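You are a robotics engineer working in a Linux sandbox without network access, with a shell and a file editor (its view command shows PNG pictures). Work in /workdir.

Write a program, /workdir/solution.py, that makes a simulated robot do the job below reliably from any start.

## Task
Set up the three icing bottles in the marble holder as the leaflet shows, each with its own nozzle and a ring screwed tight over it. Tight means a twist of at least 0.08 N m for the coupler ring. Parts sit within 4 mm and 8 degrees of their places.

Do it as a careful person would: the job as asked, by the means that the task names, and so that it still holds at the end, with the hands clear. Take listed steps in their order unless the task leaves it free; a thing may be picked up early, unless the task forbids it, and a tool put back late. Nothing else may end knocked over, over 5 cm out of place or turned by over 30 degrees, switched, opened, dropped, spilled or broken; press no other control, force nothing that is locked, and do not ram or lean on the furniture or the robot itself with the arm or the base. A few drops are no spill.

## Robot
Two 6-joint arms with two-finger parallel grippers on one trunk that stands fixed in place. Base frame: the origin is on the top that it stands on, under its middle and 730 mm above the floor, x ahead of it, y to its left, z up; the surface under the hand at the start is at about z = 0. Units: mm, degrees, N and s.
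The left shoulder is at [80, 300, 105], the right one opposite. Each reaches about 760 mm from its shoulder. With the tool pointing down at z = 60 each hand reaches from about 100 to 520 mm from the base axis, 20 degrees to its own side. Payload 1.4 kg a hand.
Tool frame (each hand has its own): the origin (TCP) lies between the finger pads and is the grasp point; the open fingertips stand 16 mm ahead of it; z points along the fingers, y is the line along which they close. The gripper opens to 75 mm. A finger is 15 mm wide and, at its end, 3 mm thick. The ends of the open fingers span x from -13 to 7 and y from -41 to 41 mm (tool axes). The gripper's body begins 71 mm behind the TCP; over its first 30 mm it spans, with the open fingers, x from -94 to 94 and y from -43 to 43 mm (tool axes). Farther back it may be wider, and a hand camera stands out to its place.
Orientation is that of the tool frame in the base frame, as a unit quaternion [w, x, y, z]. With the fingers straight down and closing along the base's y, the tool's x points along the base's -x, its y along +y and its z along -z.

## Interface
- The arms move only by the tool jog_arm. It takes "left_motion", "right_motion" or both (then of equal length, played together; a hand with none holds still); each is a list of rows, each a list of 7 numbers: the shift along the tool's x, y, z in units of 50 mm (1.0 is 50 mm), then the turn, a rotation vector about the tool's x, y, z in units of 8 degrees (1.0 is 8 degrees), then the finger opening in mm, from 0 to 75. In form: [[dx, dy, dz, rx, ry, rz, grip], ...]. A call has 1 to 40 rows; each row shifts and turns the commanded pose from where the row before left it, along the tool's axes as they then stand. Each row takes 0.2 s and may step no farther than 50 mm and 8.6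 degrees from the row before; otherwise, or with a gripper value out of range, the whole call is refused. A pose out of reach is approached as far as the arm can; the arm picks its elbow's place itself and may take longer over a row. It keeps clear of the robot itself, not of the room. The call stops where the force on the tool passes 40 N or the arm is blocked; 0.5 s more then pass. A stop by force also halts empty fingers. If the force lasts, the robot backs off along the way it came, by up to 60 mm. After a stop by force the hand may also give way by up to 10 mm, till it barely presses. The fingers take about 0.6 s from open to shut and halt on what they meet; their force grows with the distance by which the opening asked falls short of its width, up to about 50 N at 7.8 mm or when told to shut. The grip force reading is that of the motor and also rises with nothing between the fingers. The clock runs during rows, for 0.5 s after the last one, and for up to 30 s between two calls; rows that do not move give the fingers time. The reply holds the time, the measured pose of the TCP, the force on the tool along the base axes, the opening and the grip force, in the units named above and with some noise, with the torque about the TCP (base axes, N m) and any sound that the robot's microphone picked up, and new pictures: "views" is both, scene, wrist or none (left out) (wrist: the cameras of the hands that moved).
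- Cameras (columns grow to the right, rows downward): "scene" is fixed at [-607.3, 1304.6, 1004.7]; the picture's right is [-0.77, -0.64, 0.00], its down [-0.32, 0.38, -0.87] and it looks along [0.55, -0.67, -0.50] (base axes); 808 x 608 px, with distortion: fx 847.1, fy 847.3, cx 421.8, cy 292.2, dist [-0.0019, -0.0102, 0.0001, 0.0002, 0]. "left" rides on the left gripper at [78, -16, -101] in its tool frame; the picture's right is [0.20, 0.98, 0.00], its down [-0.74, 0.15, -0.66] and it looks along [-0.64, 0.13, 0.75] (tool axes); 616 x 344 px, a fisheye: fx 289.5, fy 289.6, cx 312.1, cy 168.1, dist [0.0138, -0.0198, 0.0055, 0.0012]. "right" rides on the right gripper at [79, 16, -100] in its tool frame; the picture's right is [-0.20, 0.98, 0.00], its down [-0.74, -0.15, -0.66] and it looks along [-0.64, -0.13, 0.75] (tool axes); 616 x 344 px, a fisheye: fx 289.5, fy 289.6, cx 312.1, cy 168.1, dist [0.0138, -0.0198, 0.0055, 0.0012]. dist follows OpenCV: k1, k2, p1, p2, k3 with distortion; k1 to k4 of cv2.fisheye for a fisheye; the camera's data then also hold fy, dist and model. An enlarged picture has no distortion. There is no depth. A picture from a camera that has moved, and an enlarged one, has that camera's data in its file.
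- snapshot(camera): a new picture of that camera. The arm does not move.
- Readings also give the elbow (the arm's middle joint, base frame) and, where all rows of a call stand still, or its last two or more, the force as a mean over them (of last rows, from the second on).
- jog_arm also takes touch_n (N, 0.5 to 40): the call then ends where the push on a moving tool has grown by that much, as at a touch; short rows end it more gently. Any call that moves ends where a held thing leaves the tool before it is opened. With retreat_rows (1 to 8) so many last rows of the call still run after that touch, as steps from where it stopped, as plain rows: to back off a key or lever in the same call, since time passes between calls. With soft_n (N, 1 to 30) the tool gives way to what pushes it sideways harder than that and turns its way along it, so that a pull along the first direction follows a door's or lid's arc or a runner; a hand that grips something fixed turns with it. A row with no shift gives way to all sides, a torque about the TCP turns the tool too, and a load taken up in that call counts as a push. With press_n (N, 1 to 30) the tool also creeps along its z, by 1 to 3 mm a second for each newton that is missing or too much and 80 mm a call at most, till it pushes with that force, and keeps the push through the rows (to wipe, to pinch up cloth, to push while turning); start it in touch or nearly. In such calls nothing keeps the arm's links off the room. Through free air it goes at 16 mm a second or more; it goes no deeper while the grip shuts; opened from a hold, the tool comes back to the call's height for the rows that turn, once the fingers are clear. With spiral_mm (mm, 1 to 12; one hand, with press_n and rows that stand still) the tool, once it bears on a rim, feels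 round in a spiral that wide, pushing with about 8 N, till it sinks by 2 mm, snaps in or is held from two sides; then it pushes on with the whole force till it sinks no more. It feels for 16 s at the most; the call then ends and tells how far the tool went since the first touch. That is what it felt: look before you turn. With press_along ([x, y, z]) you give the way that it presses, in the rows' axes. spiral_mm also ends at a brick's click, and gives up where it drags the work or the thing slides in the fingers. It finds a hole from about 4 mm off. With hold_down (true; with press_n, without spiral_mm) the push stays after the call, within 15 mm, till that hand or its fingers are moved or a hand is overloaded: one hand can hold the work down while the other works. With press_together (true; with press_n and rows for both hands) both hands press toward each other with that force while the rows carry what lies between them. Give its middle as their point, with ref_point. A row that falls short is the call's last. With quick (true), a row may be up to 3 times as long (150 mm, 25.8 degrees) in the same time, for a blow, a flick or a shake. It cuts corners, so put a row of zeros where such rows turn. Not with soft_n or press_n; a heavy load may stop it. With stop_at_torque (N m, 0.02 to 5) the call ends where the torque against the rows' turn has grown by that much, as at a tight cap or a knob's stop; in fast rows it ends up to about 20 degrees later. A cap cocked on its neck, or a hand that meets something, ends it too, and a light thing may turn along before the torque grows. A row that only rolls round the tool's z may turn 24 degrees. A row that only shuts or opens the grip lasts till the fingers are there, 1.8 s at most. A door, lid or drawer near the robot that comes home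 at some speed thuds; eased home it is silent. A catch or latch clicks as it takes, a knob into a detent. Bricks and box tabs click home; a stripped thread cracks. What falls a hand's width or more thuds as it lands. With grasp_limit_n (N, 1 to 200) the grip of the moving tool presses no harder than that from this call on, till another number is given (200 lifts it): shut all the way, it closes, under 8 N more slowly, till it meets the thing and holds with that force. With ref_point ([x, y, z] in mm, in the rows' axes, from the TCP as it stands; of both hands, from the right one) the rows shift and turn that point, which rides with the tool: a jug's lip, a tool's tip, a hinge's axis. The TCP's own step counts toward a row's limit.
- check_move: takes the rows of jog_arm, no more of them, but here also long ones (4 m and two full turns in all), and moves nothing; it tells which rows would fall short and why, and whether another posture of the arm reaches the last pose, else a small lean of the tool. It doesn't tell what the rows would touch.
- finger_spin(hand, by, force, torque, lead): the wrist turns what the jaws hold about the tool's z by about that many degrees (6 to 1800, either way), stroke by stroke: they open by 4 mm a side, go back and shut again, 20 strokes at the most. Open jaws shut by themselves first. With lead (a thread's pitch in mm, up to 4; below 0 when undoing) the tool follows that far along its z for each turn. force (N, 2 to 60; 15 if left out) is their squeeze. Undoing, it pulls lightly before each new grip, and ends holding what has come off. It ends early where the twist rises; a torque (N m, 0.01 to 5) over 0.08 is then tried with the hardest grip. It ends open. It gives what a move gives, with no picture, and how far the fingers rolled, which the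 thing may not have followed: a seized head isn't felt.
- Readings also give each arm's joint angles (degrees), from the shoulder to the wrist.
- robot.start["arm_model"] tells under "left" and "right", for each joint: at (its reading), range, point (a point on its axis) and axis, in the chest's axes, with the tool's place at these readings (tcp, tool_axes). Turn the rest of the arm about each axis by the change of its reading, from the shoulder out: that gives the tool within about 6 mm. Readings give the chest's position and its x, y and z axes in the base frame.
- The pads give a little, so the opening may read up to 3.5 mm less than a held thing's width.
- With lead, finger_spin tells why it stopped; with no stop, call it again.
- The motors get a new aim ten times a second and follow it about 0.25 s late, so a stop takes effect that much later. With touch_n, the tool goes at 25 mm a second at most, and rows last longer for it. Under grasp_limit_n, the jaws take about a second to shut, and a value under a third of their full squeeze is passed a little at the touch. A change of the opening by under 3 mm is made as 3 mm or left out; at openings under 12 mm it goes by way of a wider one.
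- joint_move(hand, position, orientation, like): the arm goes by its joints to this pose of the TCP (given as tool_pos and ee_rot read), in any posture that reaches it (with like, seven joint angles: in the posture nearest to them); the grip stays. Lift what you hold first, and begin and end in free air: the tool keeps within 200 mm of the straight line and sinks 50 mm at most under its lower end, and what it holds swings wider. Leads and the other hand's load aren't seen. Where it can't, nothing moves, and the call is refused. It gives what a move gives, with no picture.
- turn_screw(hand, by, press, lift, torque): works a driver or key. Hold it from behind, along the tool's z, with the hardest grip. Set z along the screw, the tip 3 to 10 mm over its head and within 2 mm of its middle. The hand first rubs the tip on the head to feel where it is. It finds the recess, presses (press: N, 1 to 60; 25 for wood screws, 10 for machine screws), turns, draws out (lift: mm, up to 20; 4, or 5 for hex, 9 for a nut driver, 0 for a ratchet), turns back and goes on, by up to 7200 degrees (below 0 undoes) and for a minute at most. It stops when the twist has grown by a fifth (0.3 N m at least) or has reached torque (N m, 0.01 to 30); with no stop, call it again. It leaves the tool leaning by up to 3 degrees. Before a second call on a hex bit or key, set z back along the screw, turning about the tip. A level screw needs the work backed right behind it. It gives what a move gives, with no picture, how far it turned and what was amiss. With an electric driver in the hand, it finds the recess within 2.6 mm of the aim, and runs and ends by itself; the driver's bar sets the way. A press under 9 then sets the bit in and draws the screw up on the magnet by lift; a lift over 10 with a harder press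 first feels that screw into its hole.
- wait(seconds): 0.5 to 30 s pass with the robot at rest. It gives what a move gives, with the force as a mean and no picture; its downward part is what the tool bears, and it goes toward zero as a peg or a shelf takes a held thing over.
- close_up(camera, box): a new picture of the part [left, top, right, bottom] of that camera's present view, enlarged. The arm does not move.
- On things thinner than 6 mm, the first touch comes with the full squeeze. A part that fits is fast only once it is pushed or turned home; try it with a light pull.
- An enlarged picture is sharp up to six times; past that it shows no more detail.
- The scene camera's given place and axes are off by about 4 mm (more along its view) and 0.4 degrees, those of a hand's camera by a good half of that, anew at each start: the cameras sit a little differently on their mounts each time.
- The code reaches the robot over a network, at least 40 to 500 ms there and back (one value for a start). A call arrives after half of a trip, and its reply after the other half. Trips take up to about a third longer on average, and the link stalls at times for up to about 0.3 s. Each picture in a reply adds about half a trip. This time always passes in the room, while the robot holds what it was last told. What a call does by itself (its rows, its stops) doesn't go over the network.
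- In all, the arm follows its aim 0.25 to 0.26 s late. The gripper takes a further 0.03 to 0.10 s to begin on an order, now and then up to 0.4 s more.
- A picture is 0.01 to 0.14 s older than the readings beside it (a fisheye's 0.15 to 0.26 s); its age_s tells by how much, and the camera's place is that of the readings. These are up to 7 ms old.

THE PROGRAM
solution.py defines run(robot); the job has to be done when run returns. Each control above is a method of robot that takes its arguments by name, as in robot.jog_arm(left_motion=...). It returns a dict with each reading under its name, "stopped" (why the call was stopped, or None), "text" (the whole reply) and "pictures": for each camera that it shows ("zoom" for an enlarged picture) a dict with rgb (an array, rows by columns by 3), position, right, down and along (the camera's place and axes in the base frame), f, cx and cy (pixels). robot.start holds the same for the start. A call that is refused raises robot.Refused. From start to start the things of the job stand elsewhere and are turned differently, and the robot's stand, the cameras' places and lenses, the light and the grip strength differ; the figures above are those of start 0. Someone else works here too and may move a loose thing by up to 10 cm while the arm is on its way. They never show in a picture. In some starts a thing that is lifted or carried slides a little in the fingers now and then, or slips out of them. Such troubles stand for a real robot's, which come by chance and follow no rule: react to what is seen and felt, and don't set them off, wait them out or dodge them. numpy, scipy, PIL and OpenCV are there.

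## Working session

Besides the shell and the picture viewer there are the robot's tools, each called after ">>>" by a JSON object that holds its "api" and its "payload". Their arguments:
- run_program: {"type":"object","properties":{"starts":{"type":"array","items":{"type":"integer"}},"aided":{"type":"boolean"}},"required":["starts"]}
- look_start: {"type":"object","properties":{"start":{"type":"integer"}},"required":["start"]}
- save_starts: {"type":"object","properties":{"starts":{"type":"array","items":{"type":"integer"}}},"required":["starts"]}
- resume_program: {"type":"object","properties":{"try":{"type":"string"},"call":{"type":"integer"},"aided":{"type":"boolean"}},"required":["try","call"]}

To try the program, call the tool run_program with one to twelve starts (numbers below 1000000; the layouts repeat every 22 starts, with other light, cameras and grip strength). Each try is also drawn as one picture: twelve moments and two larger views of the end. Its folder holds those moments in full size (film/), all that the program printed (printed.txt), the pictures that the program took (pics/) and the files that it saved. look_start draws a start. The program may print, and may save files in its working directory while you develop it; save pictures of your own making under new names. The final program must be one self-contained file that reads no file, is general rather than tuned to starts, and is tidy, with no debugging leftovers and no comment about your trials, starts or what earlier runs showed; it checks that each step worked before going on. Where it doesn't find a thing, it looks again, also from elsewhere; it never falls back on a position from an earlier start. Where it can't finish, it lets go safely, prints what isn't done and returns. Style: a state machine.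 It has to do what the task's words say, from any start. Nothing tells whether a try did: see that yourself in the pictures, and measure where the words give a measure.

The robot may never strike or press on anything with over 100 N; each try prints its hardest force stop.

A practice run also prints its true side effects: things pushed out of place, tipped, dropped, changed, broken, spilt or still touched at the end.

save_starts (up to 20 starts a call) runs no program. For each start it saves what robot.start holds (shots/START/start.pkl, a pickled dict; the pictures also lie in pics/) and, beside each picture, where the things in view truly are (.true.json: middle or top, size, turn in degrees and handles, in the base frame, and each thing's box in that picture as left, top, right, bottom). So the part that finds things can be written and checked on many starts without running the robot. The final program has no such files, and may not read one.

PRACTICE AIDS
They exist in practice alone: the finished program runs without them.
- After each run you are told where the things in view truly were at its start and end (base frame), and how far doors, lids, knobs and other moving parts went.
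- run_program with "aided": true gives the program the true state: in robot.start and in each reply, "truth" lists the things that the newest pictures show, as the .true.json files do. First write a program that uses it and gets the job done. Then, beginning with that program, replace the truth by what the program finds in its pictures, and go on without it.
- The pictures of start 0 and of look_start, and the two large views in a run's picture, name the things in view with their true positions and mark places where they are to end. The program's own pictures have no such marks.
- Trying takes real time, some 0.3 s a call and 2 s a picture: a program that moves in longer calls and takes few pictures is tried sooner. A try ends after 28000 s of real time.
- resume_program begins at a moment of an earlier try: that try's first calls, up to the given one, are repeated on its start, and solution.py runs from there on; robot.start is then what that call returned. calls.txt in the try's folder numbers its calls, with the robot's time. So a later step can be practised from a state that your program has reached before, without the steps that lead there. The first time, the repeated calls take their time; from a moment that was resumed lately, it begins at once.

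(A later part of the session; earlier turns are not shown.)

```bash
cd /workdir && sed -n 900,1330p solution.py
```

```text
    def paced(self, path, pace):
        """Points along a path of joints, at most the pace (mm) and a like turn apart."""
        fine = np.vstack([np.linspace(a, b, 20) for a, b in zip(path, path[1:])])
        poses = tool_pose(self.side, fine)
        steps = inv(poses[:-1]) @ poses[1:]
        spins = Rotation.from_matrix(steps[:, :3, :3]).magnitude()
        rows = np.r_[0, np.cumsum(np.maximum(norm(steps[:, :3, 3], axis=1), 260 * spins))] / pace
        ticks = np.linspace(0, rows[-1], int(rows[-1]) + 2)[1:]
        return np.transpose([np.interp(ticks, rows, angles) for angles in fine.T])

    def follow(self, path, pace, **options):
        """Goes through the joint positions, aiming ahead of each joint by its drag."""
        points = self.paced(np.vstack([self.joints, path]), pace) - self.error
        lead, aims = np.clip(self.aim - self.bias - self.reading, -self.drag, self.drag), [self.aim]
        for before, point in zip(np.vstack([self.reading, points]), points):
            lead = np.clip(lead + 10 * (point - before), -self.drag, self.drag)
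            aims.extend(self.paced([aims[-1], point + self.bias + lead], 38))
        stopped = self.jog(aims[1:] + [aims[-1], points[-1] + self.bias], **options)
        self.lead, self.short = lead, points[-1] - self.reading
        return stopped

    def travel(self, path, pace=32):
        """Follows a path through free air, and learns the friction from where it ends."""
        stopped = self.follow(path, pace)
        if stopped:
            raise Setback(f"the {self.name} arm was stopped: {stopped}")
        short = np.clip(self.short, -DEG, DEG)
        self.bias = self.bias + .45 * short
        self.drag = np.clip(self.drag + .15 * short * self.lead / self.drag, .1 * DEG, 1.5 * DEG)

    def line(self, target, pivot=PINCH):
        """Joint positions that take a point of the tool straight to where it is at the target."""
        start = self.pose @ frame(pivot)
        step = offset(target @ frame(pivot), start)
        poses = np.array([nudged(start, step * share) for share in np.linspace(0, 1, 7)[1:]])
        joints, leans = self.solve(poses @ frame(-pivot), poses[:, :3, 3], 35 * DEG, .5 * DEG)
        if np.isinf(leans).any():
            raise Setback(f"the {self.name} arm does not reach its place")
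        return joints

    def settle(self, target, pivot=PINCH, within=1.2):
        """Goes straight to the target and corrects until the pivot is within so many mm."""
        self.travel(self.line(target, pivot), 12)
        for _ in range(4):
            miss = apply(self.pose, pivot) - apply(target, pivot)
            if norm(miss * (1, 1, .6)) < within:
                break
            self.travel(self.line(frame(.25 * miss) @ target, pivot), 12)

    def set_grip(self, opening, force=200):
        self.grip = opening
        self.jog([self.aim] * 4, grasp_limit_n=force)


# ------------------------------------------------------------------------------ planning

MARGIN = 18.0           # clearance kept on the way
AMPLE = 40.0            # clearance beyond this makes no difference
TRAVEL_HEIGHT = 130.0   # the hand and its load pass over anything that may stand on the table
SET_DOWN_COST = 6.0
ENTRY = {"bottle": 42.0, "nozzle": 24.0, "ring": 58.0}      # a part enters its seat from this high
SYMMETRY = {"bottle": 4, "nozzle": 24, "ring": 24}
FIXTURES = [block for side in SIDES.values() for block in (
    Block.upright(38, 102, 0, 12, at=foot(side)[:2]), Block.post(48, 0, 110, foot(side)[:2]))]
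FIXTURES.append(Block.post(52, 0, 70))
SPREADING = (hand_balls(1, 1) - hand_balls(1, 0))[:, 1]     # how the hand's balls move as it opens


@dataclass
class Grip:
    pose: np.ndarray    # of the tool, in the part's frame
    width: float
    opening: float
    force: float
    cost: float


def grips(height, width, opening, force, tilts, arounds=(0,), cost=0.0, shallow=0.0):
    """Pads at this height on the part's axis; with a tilt the camera dips toward the part's foot."""
    return [Grip(frame(height * UP, turn(2, around * DEG) @ turn(1, (90 - tilt) * DEG) @ FLANGE)
                 @ frame(-PINCH - shallow * UP), width, opening, force,
                 cost + min(((tilt - 15) / 35)**2, 2.5)) for tilt in tilts for around in arounds]


FROM_ABOVE = (-30, -20, -10, 0, 10, 20, 30, 38, 44, 49)
SIDE_ON = (-75, -60, -50, -42, 55, 62, 70, 80, 90)
FROM_BELOW = (131, 137, -125, -131, -137, -160, 180)
GRIPS = {"bottle": grips(70, 42, 70, 25, FROM_ABOVE) + grips(62, 42, 60, 45, SIDE_ON)
         + grips(35, 42, 60, 45, (-120, -105, -90, 105, 120, 132, 141), cost=1)
         + grips(98, 26.5, 50, 45, (30, 40, 50, 60, 68, 74), range(0, 90, 15), 2)
         + grips(102, 26.5, 44, 45, (79, 84), range(0, 90, 6), 2)
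         + grips(102, 26.5, 35, 45, (-75, -60, -48, -38, 50, 70, 90, 105, 120), range(0, 90, 15), 5, 3),
         "nozzle": grips(14, 25, 48, 12, FROM_ABOVE) + grips(12, 25, 44, 12, SIDE_ON, shallow=3),
         "ring": grips(14, 36.5, 58, 12, FROM_ABOVE) + grips(11, 36.5, 54, 12, SIDE_ON)
         + grips(4, 36.5, 58, 12, FROM_BELOW)}
SCREW_GRIPS = grips(12, 36.5, 52, 15, range(0, 90, 8))


class Room:
    """The free space of one arm, with its fingers so far open and perhaps with a load."""

    def __init__(self, arm, blocks, gap, load=None):
        self.arm, self.blocks = arm, blocks + FIXTURES
        self.balls = np.vstack([arm_balls(-arm.side, parked(-arm.side), WIDE_OPEN), MAST_BALLS])
        self.hand = hand_balls(arm.side, gap)
        if load:
            box = np.linspace(load.shape.points.min(0), load.shape.points.max(0), 3).T
            self.hand = np.vstack([self.hand, np.c_[apply(load.value, corners(*box)), np.ones(27)]])

    def clearance(self, joints, wider=0.0):
        """For each row of joints, the least distance to the table, things and the robot itself.

        The fingers may be opened wider, by another amount in each row."""
        poses = link_poses(self.arm.side, joints)
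        links, hand = link_balls(poses), place_balls(poses[-1], self.hand)
        hand[:, :len(SPREADING), :3] += SPREADING[:, None] * (poses[-1][:, :3, 1].T * wider).T[:, None]
        balls = np.concatenate([links[:, 3:], hand], 1)
        points, radii = balls[..., :3].reshape(-1, 3), balls[..., 3].ravel()
        # Fingertips and loads are meant to come close to the table.
        above = points[:, 2] - radii
        free = np.minimum(np.where(radii < 5, np.minimum(4 * above + 8, above + 14), above), AMPLE) + radii
        tree = cKDTree(points, balanced_tree=False, compact_nodes=False)
        for block in self.blocks:
            near = tree.query_ball_point(block.pose[:3, 3], norm(block.half) + 2 * AMPLE)
            free[near] = np.minimum(free[near], block.distance(points[near]))
        for ball in self.balls:
            near = tree.query_ball_point(ball[:3], ball[3] + 2 * AMPLE)
            free[near] = np.minimum(free[near], norm(points[near] - ball[:3], axis=1) - ball[3] - 8)
        upper, bulky = links[:, :len(UPPER_ARM_BALLS), None], hand[:, None, self.hand[:, 3] > 11]
        own = norm(upper[..., :3] - bulky[..., :3], axis=-1) - upper[..., 3] - bulky[..., 3]
        return np.minimum((free - radii).reshape(balls.shape[:2]).min(1), own.min((1, 2)))

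    def height(self, joints):
        hand = place_balls(tool_pose(self.arm.side, joints), self.hand)
        return (hand[..., 2] - hand[..., 3]).min(-1)

    def passable(self, start, end, height=-np.inf):
        line = np.linspace(start, end, int(np.abs(end - start).max() / (2 * DEG)) + 3)
        if self.height(line).min() < height:
            return False
        free = self.clearance(line)
        return free.min() >= min(MARGIN, free[0] - 2, free[-1] - 2)

    def exits(self, joints):
        """Ways up from these joints into free air, each with its cost; the last ones draw the arm in."""
        pose = tool_pose(self.arm.side, joints)
        inward = unit((foot(self.arm.side) - pose[:3, 3]) * (1, 1, 0))
        shifts = np.array([rise * UP + pull * inward for rise in (0, 30, 60, 90, 130, 180)
                           for pull in (0, .6 * rise, 1.5 * rise, -.6 * rise)][3:])
        raised, leans = self.arm.solve(frame(shifts) @ pose, apply(pose, PINCH) + shifts, 60 * DEG)
        raised[0], leans[0] = joints, 0
        ways = [(cost, [stop]) for cost, stop in zip(norm(shifts, axis=1) + 4 * leans / DEG, raised)
                if np.isfinite(cost) and self.passable(joints, stop)]
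        drawn_in = np.r_[joints[0], DRAWN_IN[1:]]
        farther = next(([(500 + cost, [stop, drawn_in])] for cost, (stop,) in ways[::-1]
                        if self.passable(stop, drawn_in)), [])
        return [way for way in ways + farther if self.clearance(way[1][-1][None])[0] > MARGIN]

    def route(self, goal):
        """Joint positions that lead from where the arm is up, over and down to the goal."""
        pairs = sorted(itertools.product(self.exits(self.arm.joints), self.exits(goal)),
                       key=lambda pair: pair[0][0] + pair[1][0])
        for detour in ([], [DRAWN_IN]):
            for (_, rising), (_, sinking) in pairs:
                stops = [rising[-1], *detour, sinking[-1]]
                if all(self.passable(a, b, TRAVEL_HEIGHT) for a, b in zip(stops, stops[1:])):
                    return rising + detour + sinking[::-1] + [goal]
        raise Setback(f"the {self.arm.name} arm has no free way")

    def rate(self, poses, pivots, most, openings):
        """Joints for tool poses, and costs for leaning, strained joints and tight room."""
        joints, leans = self.arm.solve(poses, pivots, most)
        costs, fine = np.full(len(poses), np.inf), np.isfinite(leans)
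        if fine.any():
            free = self.clearance(joints[fine], openings[fine])
            spare = np.minimum(joints[fine] - JOINTS_LOW, JOINTS_HIGH - joints[fine])
            strain = (np.clip(1 - spare / (10 * DEG), 0, 1)**2).sum(1) + joints[fine, 4:]**2 @ (.3, .1)
            tight = np.where(free > 0, (np.maximum(18 - free, 0) / 6)**2 + np.maximum(4 - free, 0)**2, np.inf)
            costs[fine] = strain + tight + 8 * (leans[fine] / (most + 1e-6))**2
        return joints, costs


@dataclass
class Visit:
    """A way to bring a hand to a part's place."""
    cost: float
    arm: Arm
    grip: Grip
    spin: np.ndarray    # the turn by which the part's symmetry is used
    way: np.ndarray     # from the place to where the hand comes in

    def tool(self, part_pose, share=0.0):
        return frame(share * self.way) @ part_pose @ self.spin @ self.grip.pose


def visits(room, pose, choices, symmetry, entry=None):
    """For each grip, all visits to a part: to set it down from the entry's height, or else to
    come at it with it in the camera's view and lift it."""
    spins = turned(2, np.arange(symmetry) * 2 * np.pi / symmetry)
    tools = np.array([pose @ spins @ grip.pose for grip in choices]).reshape(-1, 4, 4)
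    pivots = tools[:, :3, 3] + tools[:, :3, :3] @ PINCH
    if entry:
        pivots[:], ways = pose[:3, 3], np.tile(entry * UP, (len(tools), 1))
        stations = [(0 * ways, 12), (ways / 2, 20), (ways, 24)]
    else:
        dipped = tools[:, 2:3, 0] < 0
        ways = unit(UP - 4 * tools[:, :3, 2] * dipped)
        ways *= np.clip((TRAVEL_HEIGHT + 10 - pivots[:, 2:]) / np.maximum(ways[:, 2:], .1), 70, 130)
        stations = [(0 * ways, 0), (0 * ways + 40 * UP, 28), (.4 * ways, 20), (ways, 28)]
    costs, openings = np.zeros(len(tools)), np.repeat([grip.opening for grip in choices], symmetry)
    for shifts, most in stations:
        alive = np.flatnonzero(np.isfinite(costs))
        _, rated = room.rate(frame(shifts[alive]) @ tools[alive], (pivots + shifts)[alive],
                             most * DEG, openings[alive])
        costs[alive] = np.hypot(costs[alive], rated)
    return [[Visit(costs[k] + grip.cost, room.arm, grip, spin, ways[k])
             for k, spin in enumerate(spins, index * symmetry)] for index, grip in enumerate(choices)]


def cheapest(options):
    return min(options, key=lambda option: option.cost)


@dataclass
class Transfer:
    cost: float
    part: Thing
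    pick: Visit
    place: Visit
    target: np.ndarray
    pocket: str = None      # none where the part is only set down on the table


def plan_transfer(world, part, pocket, hold=None, set_down=False):
    """The first move of the cheapest way to a part's seat, if need be by way of the table.

    A part that is in a hand already starts from that hold."""
    choices = ([hold] if hold else []) + GRIPS[part.kind]

    def best_visits(pose, entry=None, left_out=()):
        return [cheapest(options) for arm in world.arms for options in
                visits(world.room(arm, 0, [part, *left_out]), pose, choices, SYMMETRY[part.kind], entry)]

    def link(picks, places, target, further=0.0, into=None):
        return cheapest([Transfer(pick.cost + place.cost + further, part, pick, place, target, into)
                         for pick, place in zip(picks, places)])

    seat = world.seat(part.kind, pocket)
    there = best_visits(seat, ENTRY[part.kind], world.stack(pocket))
    under = world.stack(pocket) if world.at_seat(part, pocket) else ()
    here = best_visits(part.pose, left_out=under) if not hold else [
        replace(visit, cost=0 if visit.grip is hold and visit.arm is part.carrier else np.inf)
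        for visit in there]
    options = [link(here, there, seat, np.inf if set_down else 0, pocket)]
    if options[0].cost > cheapest(here).cost + cheapest(there).cost + SET_DOWN_COST:
        spots = [(spot, best_visits(spot, 30), best_visits(spot)) for spot in world.free_spots(part)]
        to_go = [link(picks, there, seat).cost for _, _, picks in spots]
        to_go = [min([cost] + [link(picks, places, spot, rest + SET_DOWN_COST).cost
                               for (spot, places, _), rest in zip(spots, to_go)])
                 for (_, _, picks), cost in zip(spots, to_go)]
        options += [link(here, places, spot, rest + SET_DOWN_COST)
                    for (spot, places, _), rest in zip(spots, to_go)]
    return cheapest(options)


def plan_laying(world, part):
    """A tool pose at which the held part just touches a free place of the table."""
    arm, tools = part.carrier, []
    for spot, pitch in itertools.product(world.free_spots(part), range(20, 111, 5)):
        x, y, _ = spot[:3, 3] - foot(arm.side)
        tool = frame(spot[:3, 3] * (1, 1, 0), turn(2, np.arctan2(y, x)) @ turn(1, pitch * DEG) @ FLANGE)
        lowest = apply(tool @ part.value, part.shape.points)[:, 2].min()
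        tools.append(frame(max(1 - lowest, 19) * UP) @ tool)
    tools = np.reshape(tools, (-1, 4, 4))
    costs = world.room(arm, arm.gap).rate(tools, tools[:, :3, 3], 0, np.full(len(tools), 25))[1]
    if np.isinf(costs).all():
        raise Setback(f"the {part.name} cannot be set down")
    return tools[np.argmin(costs + [20 * lean(tool @ part.value) for tool in tools])]


@dataclass
class Strokes:
    """The hand comes in by the visit and swings about the ring from back to forth, clockwise."""
    cost: float
    visit: Visit
    back: float
    forth: float


def plan_strokes(world, ring):
    count, options = 48, []
    openings = np.full(count, SCREW_GRIPS[0].opening)
    for arm in world.arms:
        room = world.room(arm, 0, world.stack(ring.pocket))
        for around in visits(room, ring.pose, SCREW_GRIPS, count):
            tools = np.array([visit.tool(frame(-4 * UP) @ ring.pose) for visit in around])
            joints, costs = room.rate(tools, tools[:, :3, 3], 0, openings)
            costs = np.maximum(costs, room.rate(frame(7 * UP) @ tools, tools[:, :3, 3], 0, openings)[1])
            smooth = np.abs(joints - np.roll(joints, 1, axis=0)).max(1) < 25 * DEG
            for index, visit in enumerate(around):
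                fine = np.roll(smooth & (costs < 1.5 * costs.min() + 1.5), -index)
                back = np.cumprod(fine[:10]).sum() - 1
                forth = np.cumprod(fine[:-10:-1]).sum()
                if fine[0] and back + forth:
                    options.append(Strokes(visit.cost + 30 / (back + forth), visit,
                                           back * 2 * np.pi / count, -forth * 2 * np.pi / count))
    if not options or np.isinf(cheapest(options).cost):
        raise Setback(f"no hand can turn the ring on the {ring.pocket} bottle")
    return cheapest(options)


def viewpoint(world, arm, points, distance):
    """Joints, in free air and unlike earlier ones, from which the hand's camera sees the points best."""
    joints = world.random.uniform((-120, -35, -55, 20, -45, -70), (120, 55, 40, 82, 45, 70), (6000, 6)) * DEG
    cameras = tool_pose(arm.side, joints) @ arm.camera.value
    rays = points - cameras[:, None, :3, 3]
    right, down, along = np.moveaxis(unit(rays) @ cameras[:, :3, :3], -1, 0)
    # The fingers fill the lower middle of the picture.
    in_view = (along > .62) & (down > -.5) & (down < .3 * np.abs(right) - .14)
    steep = np.clip(-unit(rays)[..., 2], 0, .7)
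    score = (in_view * steep * np.exp(-np.log(norm(rays, axis=-1) / distance)**2)).mean(1)
    for earlier in arm.viewpoints:
        score *= np.tanh(norm(joints - earlier, axis=1) / (45 * DEG))
    best = np.argsort(-score)[:600]
    room = world.room(arm, WIDE_OPEN)
    safe = (room.height(joints[best]) > TRAVEL_HEIGHT + 15) & (room.clearance(joints[best]) > AMPLE - 5)
    return (score[best[safe][0]], joints[best[safe][0]]) if safe.any() else (0.0, None)


# --------------------------------------------------------------------------------- world

# Shares of a thing's outline that must fit: to follow it, to find a faint thing, to find any other.
GOOD_MATCH, FAINT_MATCH, SURE_MATCH = .55, .66, .8
ENOUGH_SHOWN, FAIRLY_SHOWN, WELL_SHOWN = .25, .4, .6
GOOD_PAINT, MOST_SURPRISE = .4, 7.0
# How far a part can be from the middle of its seat.
SEAT_PLAY = {"bottle": doubt((.5, .5, .2), (.3, .3, 1.5)), "nozzle": doubt((.8, .8, .3), .7),
             "ring": doubt((.5, .5, .8), 1.5)}


def resting(mm, degrees, askew=0.0, lever=np.zeros(3)):
    """How unsure the pose of a thing on the table is; what has fallen may lie more or less askew."""
    return doubt((mm, mm, max(2 * askew, .3)), (*[max(4 * askew, .2)] * 2, degrees), lever)


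class World:
    """The arms, the things of the job, and what the cameras tell of them."""

    def __init__(self, robot):
        self.robot, self.belief, self.random = robot, Belief(), np.random.default_rng(0)
        self.arms = [Arm(robot, name, self.belief) for name in SIDES]
        self.pictures = robot.start["pictures"]
        self.scene = Body(self.belief, reported_pose(self.pictures["scene"]), doubt(5, .45))
        self.holder = Thing(self.belief, "holder", HOLDER)
        self.leaflet = Thing(self.belief, "leaflet", LEAFLET)
        self.parts = [Thing(self.belief, name, shape) for name, shape in (
            [(f"{paint} bottle", shape) for paint, shape in BOTTLES.items()] + [("ring", RING)] * 3
            + [(f"{paint} nozzle", shape) for paint, shape in sorted(NOZZLES.items())])]
        self.things = [self.holder, self.leaflet] + self.parts
        self.table = np.zeros(MAP_XY.shape[:2], bool)       # where bare table has been seen
        self.searched = np.zeros(MAP_XY.shape[:2])          # how well each place has been looked at
        self.probe = Thing(self.belief, "probe", RING)      # stands in for a thing to try a pose

    def stack(self, pocket):
        return [part for part in self.parts if pocket and part.pocket == pocket]

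    def base(self, kind, pocket):
        """What a part rests on in a pocket, and its place on that; for a ring, before screwing."""
        if kind == "bottle" or not self.stack(pocket):
            return self.holder, frame((POCKET_X[pocket], POCKET_Y, POCKET_FLOOR + SEAT_HEIGHT[kind]))
        return self.stack(pocket)[0], frame(SEAT_HEIGHT[kind] * UP)

    def seat(self, kind, pocket):
        base, place = self.base(kind, pocket)
        return base.pose @ place

    def lose(self, thing):
        """Forgets where a thing is, but for the place to begin the search at."""
        for part in self.parts:
            if part.carrier is thing and thing is not self.holder:
                self.lose(part)
        self.distrust(thing)
        thing.put(thing.pose, doubt(1, 1), trust=MISSING)
        thing.pocket = None
        self.searched[:] = 0

    @staticmethod
    def distrust(thing):
        if thing.trust >= KNOWN:
            thing.trust, thing.last_known, thing.vain_looks = DOUBTFUL, thing.pose, 0

    def miss(self, thing):
        if thing.trust == CHECKED:
            thing.trust = KNOWN
        elif thing.trust == KNOWN:
            self.distrust(thing)
        else:
            self.lose(thing)

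    def at_seat(self, part, pocket):
        return norm((part.pose - self.seat(part.kind, pocket))[:3, 3]) < 35

    def next_parts(self, pocket):
        """The loose parts that may go into a pocket next; one that sits askew there comes alone."""
        names = (f"{pocket} bottle", f"{NOZZLE_FOR[pocket]} nozzle", "ring", None)
        parts = [part for part in self.parts
                 if part.name == names[len(self.stack(pocket))] and not part.pocket]
        return [part for part in parts if self.at_seat(part, pocket)] or parts

    def adopt(self, part, pocket):
        """Counts a part as set up if it sits on its seat; a ring may be at any depth of its thread."""
        base, place = self.base(part.kind, pocket)
        off = inv(base.pose @ place) @ part.pose
        sunk = np.clip(-off[2, 3], 0, THREAD_DEPTH if part.kind == "ring" else 0)
        if norm(off[:3, 3] + sunk * UP) > 3.5 or lean(off) > 7 * DEG:
            return False
        part.put(place @ frame(-sunk * UP), SEAT_PLAY[part.kind], base)
        part.pocket = pocket
        return True

    def others(self, *left_out):
        return [(thing.shape, thing.pose) for thing in self.things
                if thing.found and thing not in left_out]

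    def blocks(self, *left_out):
        return [block.moved(pose) for shape, pose in self.others(*left_out) for block in shape.blocks]

    def room(self, arm, gap, left_out=()):
        """An arm's free space while the other arm is parked."""
        load = next((part for part in self.parts if part.carrier is arm and part not in left_out), None)
        return Room(arm, self.blocks(load, *left_out), gap, load)
```

```bash
cd /workdir && sed -n 1330,1700p solution.py
```

```text
        return Room(arm, self.blocks(load, *left_out), gap, load)

    def free_spots(self, part):
        """Roomy places on the table, handy for one arm, the other or both, to set a part down."""
        bare = blur(self.table, 8)[::5, ::5] > .85
        points = np.c_[MAP_XY[::5, ::5][bare], np.zeros(bare.sum())]
        free = np.min([block.distance(points + 5 * UP) for block in self.blocks(part) + FIXTURES], 0)
        upright, *tipped = RESTS[part.kind][:1 if lean(part.pose) < 30 * DEG else 3]
        headings = (0, 30, 60) if part.kind == "bottle" else (0,)
        rests = [turned(2, angle * DEG) @ upright for angle in headings]
        rests += [turned(2, angle * DEG) @ rest for rest in tipped[:1] for angle in range(0, 360, 90)]
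        rests += tipped[1:] if part.kind == "ring" else []
        spots = []
        for sides in ((1,), (-1,), (1, -1)):
            score = np.where(free > (85 if tipped else 50), 1.5 * np.minimum(free, 110), -np.inf)
            score -= np.mean([np.abs(norm(points - foot(side), axis=1) - 380) for side in sides], 0)
            for _ in range(2 if tipped else 3):
                if np.isfinite(score).any():
                    spot = points[score.argmax()]
                    score[norm(points - spot, axis=1) < 90] = -np.inf
                    x, y, _ = spot - foot(sides[0])
                    spots += [centred(turned(2, np.arctan2(y, x)) @ rest, part.shape.middle, spot)
                              for rest in rests]
        return spots

    # ---- pictures

    def locate(self, view):
        """Brings a view's pose, and the robot in it, up to date with the belief."""
        shapes, balls = [], [MAST_BALLS]
        for arm in self.arms:
            if view.camera is arm.camera:
                shapes += [(shape, arm.pose @ frame((0, way * arm.gap / 2, 0)))
                           for way, shape in FINGERS.items()] + [(PALM, arm.pose)]
            else:
                balls.append(arm_balls(arm.side, arm.joints, arm.gap))
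        view.locate(view.camera.pose, shapes, np.vstack(balls))
        return view

    def hand_view(self, arm):
        arm.jog([arm.aim], views="wrist")
        arm.forget_play()
        return self.locate(View(arm.camera, arm.reply["pictures"][arm.name]))

    def scene_view(self):
        return self.locate(View(self.scene, self.robot.snapshot(camera="scene")["pictures"]["scene"]))

    def close_view(self, point, radius):
        """The scene camera's enlarged picture of what is around a point, if it has that in view."""
        whole = View(self.scene, self.pictures["scene"])
        middle = whole.project(point)
        if not whole.within(middle):
            return None
        half = whole.size * np.clip(radius / whole.pixel_size(point) / whole.size[1], 1 / 12, .49)
        middle = np.clip(middle, half, whole.size - 1 - half)
        box = np.r_[middle - half, middle + half].astype(int).tolist()
        picture = self.robot.close_up(camera="scene", box=box)["pictures"]["zoom"]
        lens = inv(reported_pose(self.pictures["scene"])) @ reported_pose(picture)
        scale = min(1, norm(point - whole.eye) / picture["f"] / .6)
        return self.locate(View(self.scene, picture, lens, scale))

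    # ---- measuring

    def prior(self, view, thing):
        """How the thing's pose in the view depends on the belief, and how unsure that pose is."""
        point = thing.pose[:3, 3]
        levers = thing.levers(point) - view.camera.levers(point)
        blur_mm = (6 if thing.shape is LEAFLET else .3) + .5 * view.pixel_size(point)
        floor = doubt(blur_mm, blur_mm / thing.shape.radius / DEG)
        return levers, levers @ self.belief.spread @ levers.T + floor

    def sight(self, view, thing, others):
        spread = self.prior(view, thing)[1]
        sighting = measure(view, thing.shape, thing.pose, spread, others)
        sighting.paint = paint_share(view, thing.shape, sighting.pose, others)
        step = offset(sighting.pose, thing.pose)
        sighting.surprise = np.sqrt(step @ np.linalg.solve(spread, step))
        return sighting

    def accept(self, view, thing, sighting):
        step = offset(sighting.pose, thing.pose)
        self.belief.update(*self.prior(view, thing), step, sighting.information)
        self.locate(view)

    def observe(self, view, thing, telling=WELL_SHOWN):
        """Measures a thing where it should be, and says whether it is there.

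        Says None if it does not fit but less than the telling share of it could show."""
        if not view.resolves(thing.shape, thing.pose[:3, 3]):
            return None
        sighting = self.sight(view, thing, self.others(thing))
        if sighting.shown < ENOUGH_SHOWN:
            return None
        needed = GOOD_MATCH if sighting.paint > GOOD_PAINT else SURE_MATCH
        if sighting.match < needed or sighting.surprise > MOST_SURPRISE:
            return False if sighting.shown > telling else None
        if view.camera is not self.scene and (thing.pocket or self.convincing(view, thing, sighting)):
            thing.trust = min(thing.trust + 1, CHECKED)
        self.accept(view, thing, sighting)
        return True

    def find_mount(self, view, arm):
        """Learns how the camera sits on the hand from where it shows the open fingers."""
        self.probe.shape = OPEN_FINGERS
        self.probe.put(frame(), doubt(.1, .1), arm)
        view.locate(arm.camera.pose)
        sighting = self.sight(view, self.probe, [(PALM, arm.pose)])
        if sighting.match > GOOD_MATCH:
            self.accept(view, self.probe, sighting)
        self.locate(view)

    def rests(self, thing):
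        """Ways for a thing to rest, and how askew it may be: the longer it is missed, the odder."""
        if not thing.fallen:
            return [(frame(), 0)]
        ways = [(rest, 1) for rest in RESTS[thing.kind]]
        # A small outline fits too much else when it may lie at any angle, so that comes last.
        if thing.vain_looks > (12 if thing.kind == "bottle" else 100):
            for tilt, roll in self.random.uniform((15, 0), (110, 90), (3, 2)) * DEG:
                propped = turned(1, tilt) @ turned(2, roll)
                ways.append((frame(-apply(propped, thing.shape.points)[:, 2].min() * UP) @ propped, 4))
        return ways

    def guesses(self, view, thing):
        """Resting poses, with their spread, at which the view shows something like the thing."""
        found = [] if thing.last_known is None else [(thing.last_known, resting(10, 10, thing.fallen))]
        if thing.shape.spots:
            return found + [(pose, resting(10, 3)) for pose in spot_poses(view, thing.shape, 14)]
        heart = thing.shape.solids[0].points.mean(0)
        floors = (0, HOLDER_TOP) if thing.fallen and thing.vain_looks > 5 else (0,)
        for floor, (rest, askew) in itertools.product(floors, self.rests(thing)):
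            lying = abs(rest[2, 2]) < .99
            degrees = 15 if lying else 26 if thing.kind == "bottle" else 3
            for place in self.patches(view, thing, floor, apply(rest, heart)[2])[:3 if lying else 10]:
                for angle in range(0, 360, 45 if lying else 360):
                    pose = centred(turned(2, angle * DEG) @ rest, heart, place)
                    found.append((pose, resting(10, degrees, askew, pose[:3, 3] - place)))
        return found

    def patches(self, view, thing, floor, height):
        """Places on a floor over which, at this height, the view shows the thing's colour."""
        solid = thing.shape.solids[0]
        faint = solid.paint == "silver"
        clear = view.uncovered(self.others(thing, self.holder if floor else None))
        clear = cv2.erode(clear, np.ones((5, 5)))
        plan = view.plan(clear * view.mask("detail" if faint else solid.paint), floor + height)
        places = peaks(plan, np.ptp(solid.points[:, 0]), .05, 150)
        places = np.c_[places, np.full(len(places), floor)]
        return [place for place in places[self.possible(places, height, thing)]
                if view.resolves(thing.shape, place)
                and (floor or not faint or table_share(view, thing.shape, frame(place), clear) > .7)]

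    def possible(self, places, height, *left_out):
        """Which places are within reach, free at this height, and on the table or the holder."""
        near = np.min([norm(places - foot(arm.side), axis=-1) for arm in self.arms], 0) < 800
        free = np.min([block.distance(places + height * UP) for block in self.blocks(*left_out) + FIXTURES], 0)
        borne = (places[..., 2] == 0) | (HOLDER.blocks[0].moved(self.holder.pose).distance(places) < 5)
        return near & (free > 4) & borne

    def rivals(self, thing, pose):
        """The other parts that are believed to be where the thing would be at this pose."""
        return [part for part in self.parts
                if part.found and part is not thing and (not part.pocket or part.kind == thing.kind)
                and norm(part.middle - apply(pose, thing.shape.middle)) < 20]

    def convincing(self, view, thing, sighting):
        paint, on_table = thing.shape.solids[0].paint, sighting.pose[2, 3] < 25
        needed = FAINT_MATCH if on_table and paint in ("silver", "paper") else SURE_MATCH
        if (sighting.shown < (FAIRLY_SHOWN if thing.shape.spots else WELL_SHOWN)
                or sighting.match < needed or sighting.paint < GOOD_PAINT
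                or any(part.trust >= KNOWN for part in self.rivals(thing, sighting.pose))):
            return False
        # Much else is grey or black, but not with bare table all round it.
        if on_table and paint in ("silver", "black"):
            return table_share(view, thing.shape, sighting.pose, view.uncovered(self.others(thing))) > .8
        return True

    def discover(self, view, thing):
        """Looks over the whole view for a thing whose place is not known."""
        self.probe.shape, found = thing.shape, []
        for guess, spread in self.guesses(view, thing):
            self.probe.put(guess, spread)
            sighting = self.sight(view, self.probe, self.others(thing))
            if view.resolves(thing.shape, guess[:3, 3]) and self.convincing(view, thing, sighting):
                # Edges that have the expected contrast say more than edges of any kind.
                telling = 1 + .25 * thing.shape.outline(sighting.pose, view.eye)[:, 5].any(1).mean()
                found.append((sighting.match * sighting.shown**.2 * telling, guess, spread, sighting))
        if found:
            _, guess, spread, sighting = max(found, key=lambda item: item[0])
            # The guess came from this same view, so it says nothing of where on the table it is.
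            angle = heading(sighting.pose @ inv(guess))
            guess = centred(turned(2, angle) @ guess, np.zeros(3), sighting.pose[:3, 3] * (1, 1, 0))
            thing.put(guess, spread + resting(300, 60), trust=DOUBTFUL)
            self.accept(view, thing, refine(view, thing.shape, sighting.pose, guess,
                                            self.prior(view, thing)[1], self.others(thing)))
            for part in self.rivals(thing, thing.pose):
                self.lose(part)
        return bool(found)

    def study(self, view):
        """Checks all known things in a view and looks for the others.  Returns what it saw."""
        verdicts = {thing: self.observe(view, thing) for thing in self.things
                    if thing.found and not isinstance(thing.carrier, Arm)}
        for thing in self.things:
            # A part that is set up moves with what it sits on, so that has to show for it to be missed.
            if verdicts.get(thing) is False and (not thing.pocket or verdicts.get(thing.carrier)):
                self.miss(thing)
            if not thing.found:
                self.discover(view, thing)
        clear = view.uncovered(self.others())
        self.table |= view.plan(clear * view.mask("table"), 0) > .5
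        distance = norm(np.dstack([MAP_XY, 0 * self.table]) - view.eye, axis=-1)
        self.searched += view.plan(clear, 0) * np.clip(2 - distance / view.focal[0], 0, 1)
        return verdicts

    def unsearched(self, last_pose, spread):
        """Some places where a missing thing may be: near the table seen so far, and little looked at."""
        places = np.dstack([MAP_XY, 0 * self.table])[::5, ::5]
        weight = np.exp(-2 * self.searched[::5, ::5]) * np.minimum(blur(self.table[::5, ::5], 4), .3)**2
        weight = (weight + 1e-6) * self.possible(places, 5)
        around, spread = ((300, 0), 400) if last_pose is None else (last_pose[:2, 3], spread)
        weight *= np.exp(-norm(places[..., :2] - around, axis=-1) / spread)
        return self.random.choice(places.reshape(-1, 3), 80, p=weight.ravel() / weight.sum())


# ----------------------------------------------------------------------------------- job

MOST_SETBACKS, MOST_LOOKS = 16, 20      # in a row, without getting a step further
# Heights over its seat by which a part goes down; it is lined up at the first.
DESCENT = {"bottle": (35, 20, 0), "nozzle": (19, 0), "ring": (54, 38, 18, 7, 0)}
GUIDED = {"bottle": 10, "nozzle": 4, "ring": 13}    # from this height a part slides home by itself
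# Shifts along and across the pads at which a part that has caught on a rim is tried again.
ASIDE = ((1.2, 0), (-1.2, 0), (2.2, 0), (.5, 1.2), (.5, -1.2), (-2.2, 0), (1.8, 1), (1.8, -1))
LEEWAY = {"bottle": 1.5, "nozzle": 2.5, "ring": 1}  # the scale of those shifts
TIGHT_TORQUE = .2       # N m; well over the 0.08 asked for, since the reading is rough


def in_fingers(pose, loose=1.0):
    """How unsure a held part's pose is: it can slide between the pads and swing about them, and
    a bottle that is held by its neck can twist."""
    by_neck = apply(inv(pose), PINCH)[2] > NECK_HEIGHT
    twist = np.r_[0, 0, 0, pose[:3, 2]] * by_neck * 7 * DEG
    mm, degrees = loose * np.array([(2.5, .5, 2.5), (1.5, 5, 1.5)])
    return doubt(mm, degrees, pose[:3, 3] - PINCH) + np.outer(twist, twist)


class Job:
    """The state machine.  Each state is a method that returns the next state."""

    def __init__(self, robot):
        self.robot, self.world = robot, World(robot)
        self.troubles = (Setback, robot.Refused)
        self.pocket = None      # the colour of the pocket being worked on
        self.move = None        # the transfer under way
        self.hold = None        # how its part was taken up: its pose in the tool frame
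        self.jams = 0           # how often it did not go in from this hold
        self.strokes = None     # the screwing under way
        self.tight = set()      # pockets whose ring is tight
        self.calibrated = False
        self.setbacks = 0       # since the last step that was done

    def run(self):
        state = self.raise_hands
        while state:
            try:
                state = state()
            except self.troubles as trouble:
                print(f"Setback in {state.__name__}: {trouble}")
                self.setbacks += 1
                state = self.recover if self.setbacks < MOST_SETBACKS else self.give_up

    # ---- common moves

    def go(self, arm, joints):
        for other in self.world.arms:
            if other is not arm:
                self.park(other)
        arm.travel(self.world.room(arm, arm.gap).route(joints))

    def go_to(self, arm, pose, pivot=PINCH):
        joints, leans = arm.solve(pose[None], apply(pose, pivot)[None], 35 * DEG, DEG)
        if np.isinf(leans[0]):
            raise Setback(f"the {arm.name} arm does not reach its place")
        self.go(arm, joints[0])

    def park(self, arm):
        if np.abs(arm.joints - parked(arm.side)).max() > 6 * DEG:
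            arm.travel(self.world.room(arm, arm.gap).route(parked(arm.side)))

    def look_at(self, points, distance, arms=None):
        """Takes the hand that sees the points best to where it does, and returns its view."""
        score, joints, arm = max(((*viewpoint(self.world, arm, points, distance), arm)
                                  for arm in arms or self.world.arms), key=lambda option: option[0])
        if score <= 0:
            raise Setback("no hand can look there")
        arm.viewpoints.append(joints)
        self.go(arm, joints)
        return self.world.hand_view(arm)

    def unsure(self):
        return [thing for thing in [self.world.holder] + self.world.parts if thing.trust < KNOWN]

    def held(self):
        return next((part for part in self.world.parts if isinstance(part.carrier, Arm)), None)

    # ---- finding things

    def raise_hands(self):
        for arm in self.world.arms:
            self.world.find_mount(self.world.hand_view(arm), arm)
            arm.travel([*arm.line(frame(170 * UP) @ arm.pose), parked(arm.side)])
        return self.search

    def survey(self):
        """Looks over the table with the scene camera, piece by piece."""
        world = self.world
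        world.study(world.scene_view())
        for x, y in itertools.product((180, 540), (0, 400, -400)):
            if not all(thing.found for thing in world.things):
                view = world.close_view(np.array([x, y, 20]), 250)
                if view:
                    world.study(view)

    def calibrate(self):
        world = self.world
        for arm in world.arms:
            for distance in (380, 300, 240):
                world.study(self.look_at(apply(world.holder.pose, HOLDER.points), distance, [arm]))
                if not world.holder.found:
                    return self.search
        self.calibrated = True
        return self.search

    def search(self):
        world = self.world
        vain = Counter()
        for look in range(MOST_LOOKS):
            if world.holder.found and not self.calibrated:
                return self.calibrate
            if not self.unsure():
                return self.choose
            thing = self.unsure()[0]
            thing.vain_looks += 1
            if thing.found:
                world.study(self.look_at(thing.middle[None], 170 + 1.2 * thing.shape.radius))
                vain[thing] += 1
                if thing.trust == DOUBTFUL and vain[thing] % 4 == 0:
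                    world.lose(thing)
            elif look % 6 == (0 if thing.last_known is None else 3):
                self.survey()
            else:
                thing.fallen |= look > (8 if thing.last_known is None else 1) and thing in world.parts
                world.study(self.look_at(world.unsearched(thing.last_known, 60 + 40 * look), 300))
        raise Setback("not found: " + ", ".join(thing.name for thing in self.unsure()))

    # ---- moving a part

    def choose(self):
        world = self.world
        if self.unsure():
            return self.search
        if self.held():
            return self.replan
        for pocket in POCKET_X:
            while any(world.adopt(part, pocket) for part in world.next_parts(pocket)):
                self.tight.discard(pocket)
        self.tight = {pocket for pocket in self.tight if not world.next_parts(pocket)}
        pockets = sorted(set(POCKET_X) - self.tight, key=lambda pocket: -min(
            norm(world.seat("bottle", pocket)[:3, 3] - foot(side)) for side in SIDES.values()))
        if not pockets:
            return self.inspect
```

```bash
cd /workdir && sed -n 1700,2029p solution.py
```

```text
            return self.inspect
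        for self.pocket in pockets:
            if not world.next_parts(self.pocket):
                return self.engage
        step = min(len(world.stack(pocket)) for pocket in pockets)
        for self.pocket in pockets:
            if len(world.stack(self.pocket)) == step:
                self.move = cheapest(plan_transfer(world, part, self.pocket)
                                     for part in world.next_parts(self.pocket))
                if np.isfinite(self.move.cost):
                    return self.approach
        raise Setback(f"no hand can bring the {self.move.part.name} to its place")

    def replan(self):
        """Goes on with a part that is still held, or sets it down to take it anew."""
        held = self.held()
        hold = replace(self.move.pick.grip, pose=inv(held.value), width=held.carrier.gap)
        due = held in self.world.next_parts(self.pocket)
        for set_down in (self.jams > 1 or not due, not due):
            move = plan_transfer(self.world, held, self.pocket, hold, set_down)
            if np.isfinite(move.cost):
                self.move = move
                return self.carry
        return self.put_down

    def approach(self):
        world, part, pick = self.world, self.move.part, self.move.pick
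        arm, planned = pick.arm, part.pose
        self.go_to(arm, pick.tool(planned, 1))
        arm.set_grip(pick.grip.opening)
        if world.study(world.hand_view(arm))[part] is False:
            raise Setback(f"the {part.name} is not where it was")
        if self.unsure() or norm((part.pose - planned)[:3, 3]) > 12:
            return self.choose
        arm.settle(pick.tool(part.pose, .4), within=4)
        if not world.observe(world.hand_view(arm), part):
            raise Setback(f"the {part.name} is not where it was")
        arm.settle(pick.tool(part.pose, .1), within=2.5)
        arm.settle(pick.tool(part.pose))
        return self.grasp

    def check_hold(self):
        grip, arm = self.move.pick.grip, self.move.pick.arm
        if not grip.width - 5 < arm.gap < grip.width + 3:
            raise Setback(f"the {self.move.part.name} is not held well: the opening is {arm.gap} mm")

    def measure_hold(self):
        """Looks how the part sits in the fingers.  Returns the view."""
        world, part = self.world, self.move.part
        view = world.hand_view(self.move.pick.arm)
        self.check_hold()
        part.reset(self.hold, in_fingers(self.hold))
        if not world.observe(view, part) or norm(apply(part.value @ inv(self.hold), PINCH) - PINCH) > 7:
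            self.find_in_fingers(view, part)
        return view

    def find_in_fingers(self, view, part):
        """Looks for a part that has slid far along its axis or swung about the pads."""
        world, before, found = self.world, part.value, []
        for slide, swing in itertools.product((0, .25, .5, .75), (0, 30, -30, 60, -60)):
            guess = (frame(PINCH, turn(1, swing * DEG)) @ frame(-PINCH) @ before
                     @ frame(-slide * part.shape.radius * UP))
            part.reset(guess, in_fingers(guess, 2))
            sighting = world.sight(view, part, world.others(part))
            if sighting.shown > ENOUGH_SHOWN and sighting.match > FAINT_MATCH:
                found.append((sighting.match, inv(part.carrier.pose) @ sighting.pose))
        _, self.hold = max(found, key=lambda item: item[0], default=(0, before))
        part.reset(self.hold, in_fingers(self.hold))

    def grasp(self):
        part, pick = self.move.part, self.move.pick
        pick.arm.set_grip(0, pick.grip.force)
        self.check_hold()
        self.hold, self.jams = inv(pick.grip.pose), 0
        part.put(self.hold, in_fingers(self.hold), pick.arm)
        pick.arm.travel(pick.arm.line(frame(40 * UP) @ pick.arm.pose), 12)
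        self.measure_hold()
        return self.carry

    def over_target(self, height):
        """The tool's pose that has the held part so high over its target, and the pivot for it."""
        move = self.move
        if move.pocket:
            move.target = self.world.seat(move.part.kind, move.pocket)
        hold = move.part.value
        return frame(height * UP) @ move.target @ move.place.spin @ inv(hold), hold[:3, 3]

    def check_seat(self, view):
        """Measures the holder and all that is set up in it."""
        world = self.world
        verdicts = [world.observe(view, world.holder, ENOUGH_SHOWN)]
        verdicts += [world.observe(view, part, FAIRLY_SHOWN) for part in world.parts if part.pocket]
        if False in verdicts and not any(verdicts):
            world.distrust(world.holder)
            raise Setback("the holder is not where it was")

    def carry(self):
        self.go_to(self.move.place.arm, *self.over_target(self.move.place.way[2] + 12))
        self.check_seat(self.measure_hold())
        return self.insert

    def insert(self):
        move, arm = self.move, self.move.place.arm
        first, *heights = DESCENT[move.part.kind] if move.pocket else (20, 0)
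        for _ in range(3):
            arm.settle(*self.over_target(first))
            self.check_seat(self.measure_hold())
            pose, pivot = self.over_target(first)
            if norm((apply(pose, pivot) - apply(arm.pose, pivot))[:2]) < 1.5:
                break
        guided = GUIDED[move.part.kind] if move.pocket else first
        for height in heights:
            if self.lower(height, ASIDE if move.pocket else ()) > max(height + 5, guided):
                self.jams += 1
                raise Setback(f"the {move.part.name} does not go down")
        return self.release

    def lower(self, height, retries):
        """Lowers the held part; where it catches on a rim, lifts it and tries a little aside.

        Returns the height that it got to.  Having dropped past a rim counts in its favour."""
        arm = self.move.place.arm

        def joints(level, shift=0 * UP):
            pose, pivot = self.over_target(level)
            return arm.line(frame(shift) @ pose, pivot)[-1]

        arm.follow(arm.line(*self.over_target(height - 1.5)), 6)
        rim = reached = self.held_height()
        for along, across in retries:
            if reached < height + 2.5:
                break
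            above, closing = self.held_height() + 4, arm.pose[:3, 1]
            shift = (along * np.cross(UP, closing) + across * closing) * LEEWAY[self.move.part.kind]
            arm.follow([joints(above), joints(above, shift), joints(height - 2, shift),
                        joints(height - 2, -shift), joints(height - 2)], 3)
            reached = self.held_height()
            if reached < rim - 5:
                reached -= 3
        return reached

    def held_height(self):
        self.check_hold()
        return (self.move.part.pose - self.move.target)[2, 3]

    def release(self):
        move, part, arm = self.move, self.move.part, self.move.place.arm
        arm.set_grip(min(move.pick.grip.width + 18, move.pick.grip.opening))
        if move.pocket:
            base, place = self.world.base(part.kind, move.pocket)
            part.put(place, doubt(2, 4), base)
        else:
            part.put(move.target, resting(12, 8))
            self.world.distrust(part)
        part.fallen = True
        arm.travel(arm.line(frame(move.place.way) @ arm.pose), 12)
        return self.verify if move.pocket else self.search

    def shows_seated(self, part, arm):
        """Whether the part is seen on its seat, from where the hand is or else from elsewhere."""
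        world = self.world
        for look in range(3):
            view = self.look_at(part.middle[None], 200) if look else world.hand_view(arm)
            for thing in dict.fromkeys((world.holder, part.carrier)):
                world.observe(view, thing)
            if world.observe(view, part) and world.adopt(part, self.pocket):
                return True
        part.put(part.pose, doubt(3, 6))
        part.pocket = None
        world.distrust(part)
        return False

    def verify(self):
        if not self.shows_seated(self.move.part, self.move.place.arm):
            raise Setback(f"the {self.move.part.name} does not sit in its place")
        self.setbacks = 0
        return self.choose

    # ---- screwing

    @property
    def ring(self):
        return next(part for part in self.world.stack(self.pocket) if part.kind == "ring")

    def engage(self):
        self.strokes = plan_strokes(self.world, self.ring)
        visit = self.strokes.visit
        self.go_to(visit.arm, visit.tool(self.ring.pose, 1))
        visit.arm.set_grip(visit.grip.opening)
        for share in (.5, 0):
            self.check_seat(self.world.hand_view(visit.arm))
            visit.arm.settle(visit.tool(self.ring.pose, share), within=1.2 + 4 * share)
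        return self.tighten

    def swing(self, start, end):
        """Joint positions that take the hand round the ring from one angle to another."""
        visit, axis = self.strokes.visit, self.ring.carrier.pose @ frame(self.ring.value[2, 3] * UP)
        poses = visit.tool(axis @ turned(2, np.linspace(start, end, 16)))
        joints, leans = visit.arm.solve(poses, poses[:, :3, 3] + poses[:, :3, :3] @ PINCH, 20 * DEG, .5 * DEG)
        if np.isinf(leans).any():
            raise Setback(f"the {visit.arm.name} arm does not reach round the ring")
        return joints

    def stroke(self, angle, start, end, **options):
        """Swings the open hand from its angle to the start, grips the ring and turns it.

        Returns the angle that it got to, and whether the twist stopped it."""
        arm, grip, ring = self.strokes.visit.arm, self.strokes.visit.grip, self.ring
        arm.travel(self.swing(angle, start))
        arm.set_grip(0, grip.force)
        if abs(arm.gap - grip.width) > 4:
            raise Setback(f"the ring is not held well: the opening is {arm.gap} mm")
        before = arm.pose
        stopped = arm.follow(self.swing(start, end), 26, **options)
        angle = start + offset(arm.pose, before)[5]
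        if stopped:
            arm.follow(self.swing(angle, angle + np.sign(end - start) * 9 * DEG), 8)
        arm.set_grip(grip.opening)
        risen = (angle - start) / (2 * np.pi) / THREAD_TURNS * THREAD_DEPTH
        loose = SEAT_HEIGHT["ring"]
        ring.value[2, 3] = np.clip(ring.value[2, 3] + risen, loose - THREAD_DEPTH, loose)
        return angle, bool(stopped)

    def let_go_of_ring(self, angle):
        """Draws the open hand back and measures how far down its thread the ring is."""
        arm, ring = self.strokes.visit.arm, self.ring
        arm.travel(self.swing(angle, 0))
        arm.travel(arm.line(frame(.5 * self.strokes.visit.way) @ arm.pose), 16)
        ring.reset(ring.value, doubt((.5, .5, 3), 3))
        if not self.shows_seated(ring, arm):
            raise Setback(f"the ring does not sit on the {self.pocket} bottle")
        return SEAT_HEIGHT["ring"] - ring.value[2, 3]

    def tighten(self):
        """Turns the ring clockwise until a fresh stroke is stopped by its twist at once."""
        back, forth = self.strokes.back, self.strokes.forth
        done, angle, stops = 0.0, 0.0, 0
        while done < 2 * np.pi * (THREAD_TURNS + 1.5) and not (stops > 1 and back - angle < 25 * DEG):
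            angle, stopped = self.stroke(angle, back, forth, stop_at_torque=TIGHT_TORQUE)
            done, stops = done + back - angle, stops + 1 if stopped else 0
        depth = self.let_go_of_ring(angle)
        if stops < 2:
            raise Setback(f"the ring on the {self.pocket} bottle does not get tight")
        if depth < THREAD_DEPTH - 3:
            return self.unscrew
        self.tight.add(self.pocket)
        self.setbacks = 0
        return self.choose

    def unscrew(self):
        """Turns back a ring that binds before it is home, so that its thread can take anew."""
        visit, back, forth = self.strokes.visit, self.strokes.back, self.strokes.forth
        visit.arm.settle(visit.tool(self.ring.pose))
        angle = 0.0
        for _ in range(int(2.5 * np.pi / (back - forth)) + 1):
            angle, _ = self.stroke(angle, forth, back)
        self.let_go_of_ring(angle)
        raise Setback(f"the ring on the {self.pocket} bottle bound before it was home")

    # ---- setbacks and ending

    def still_holds(self, arm):
        """Whether a hand bears its part, rather than having lost it or let it slide to the table."""
        world, part = self.world, self.held()
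        if not part or part.carrier is not arm:
            return False
        if arm.gap > 10:
            self.find_in_fingers(world.hand_view(arm), part)
            if lean(part.pose) > 10 * DEG or part.pose[2, 3] > 6:
                return True
        part.fallen = True
        world.lose(part)
        return False

    def recover(self):
        """Finds out what the hands hold, and takes them up out of the way."""
        for arm in self.world.arms:
            arm.jog([arm.aim] * 3)
            if not self.still_holds(arm) and arm.grip == 0:
                arm.set_grip(min(max(arm.gap, 30) + 18, WIDE_OPEN))
            if arm.pose[2, 3] < 200:
                arm.travel(arm.line(frame(50 * UP) @ arm.pose), 12)
        part = self.move and self.move.part
        if part and not part.pocket and part is not self.held():
            if part.carrier:
                self.world.lose(part)
            else:
                self.world.distrust(part)
        return self.search

    def inspect(self):
        world = self.world
        world.study(self.look_at(np.array([part.middle for part in world.parts]), 260))
        return self.search if self.unsure() else self.finish

    def put_down(self):
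        """Lays what is held on a free place, as nearly upright as the hand can, and lets go."""
        world, part = self.world, self.held()
        arm, tool = part.carrier, plan_laying(world, part)
        self.go_to(arm, frame(50 * UP) @ tool)
        arm.follow(arm.line(tool), 6)
        arm.set_grip(min(arm.gap + 25, WIDE_OPEN))
        part.fallen = True
        world.lose(part)
        arm.travel(arm.line(frame(50 * UP) @ tool), 12)
        return self.search

    def give_up(self):
        with suppress(*self.troubles):
            if self.held():
                self.put_down()
        for arm in self.world.arms:
            with suppress(*self.troubles):
                if arm.grip == 0:
                    arm.set_grip(min(arm.gap + 18, WIDE_OPEN))
        return self.finish

    def finish(self):
        for arm in self.world.arms:
            with suppress(*self.troubles):
                self.park(arm)
        for pocket in POCKET_X:
            count = len(self.world.stack(pocket))
            steps = ["the bottle is not in the holder", "its nozzle is not on", "its ring is not on"][count:]
            if steps or pocket not in self.tight:
                print(f"Not done, {pocket}: " + ", ".join(steps or ["its ring is not tight"]))


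def run(robot):
    Job(robot).run()
```

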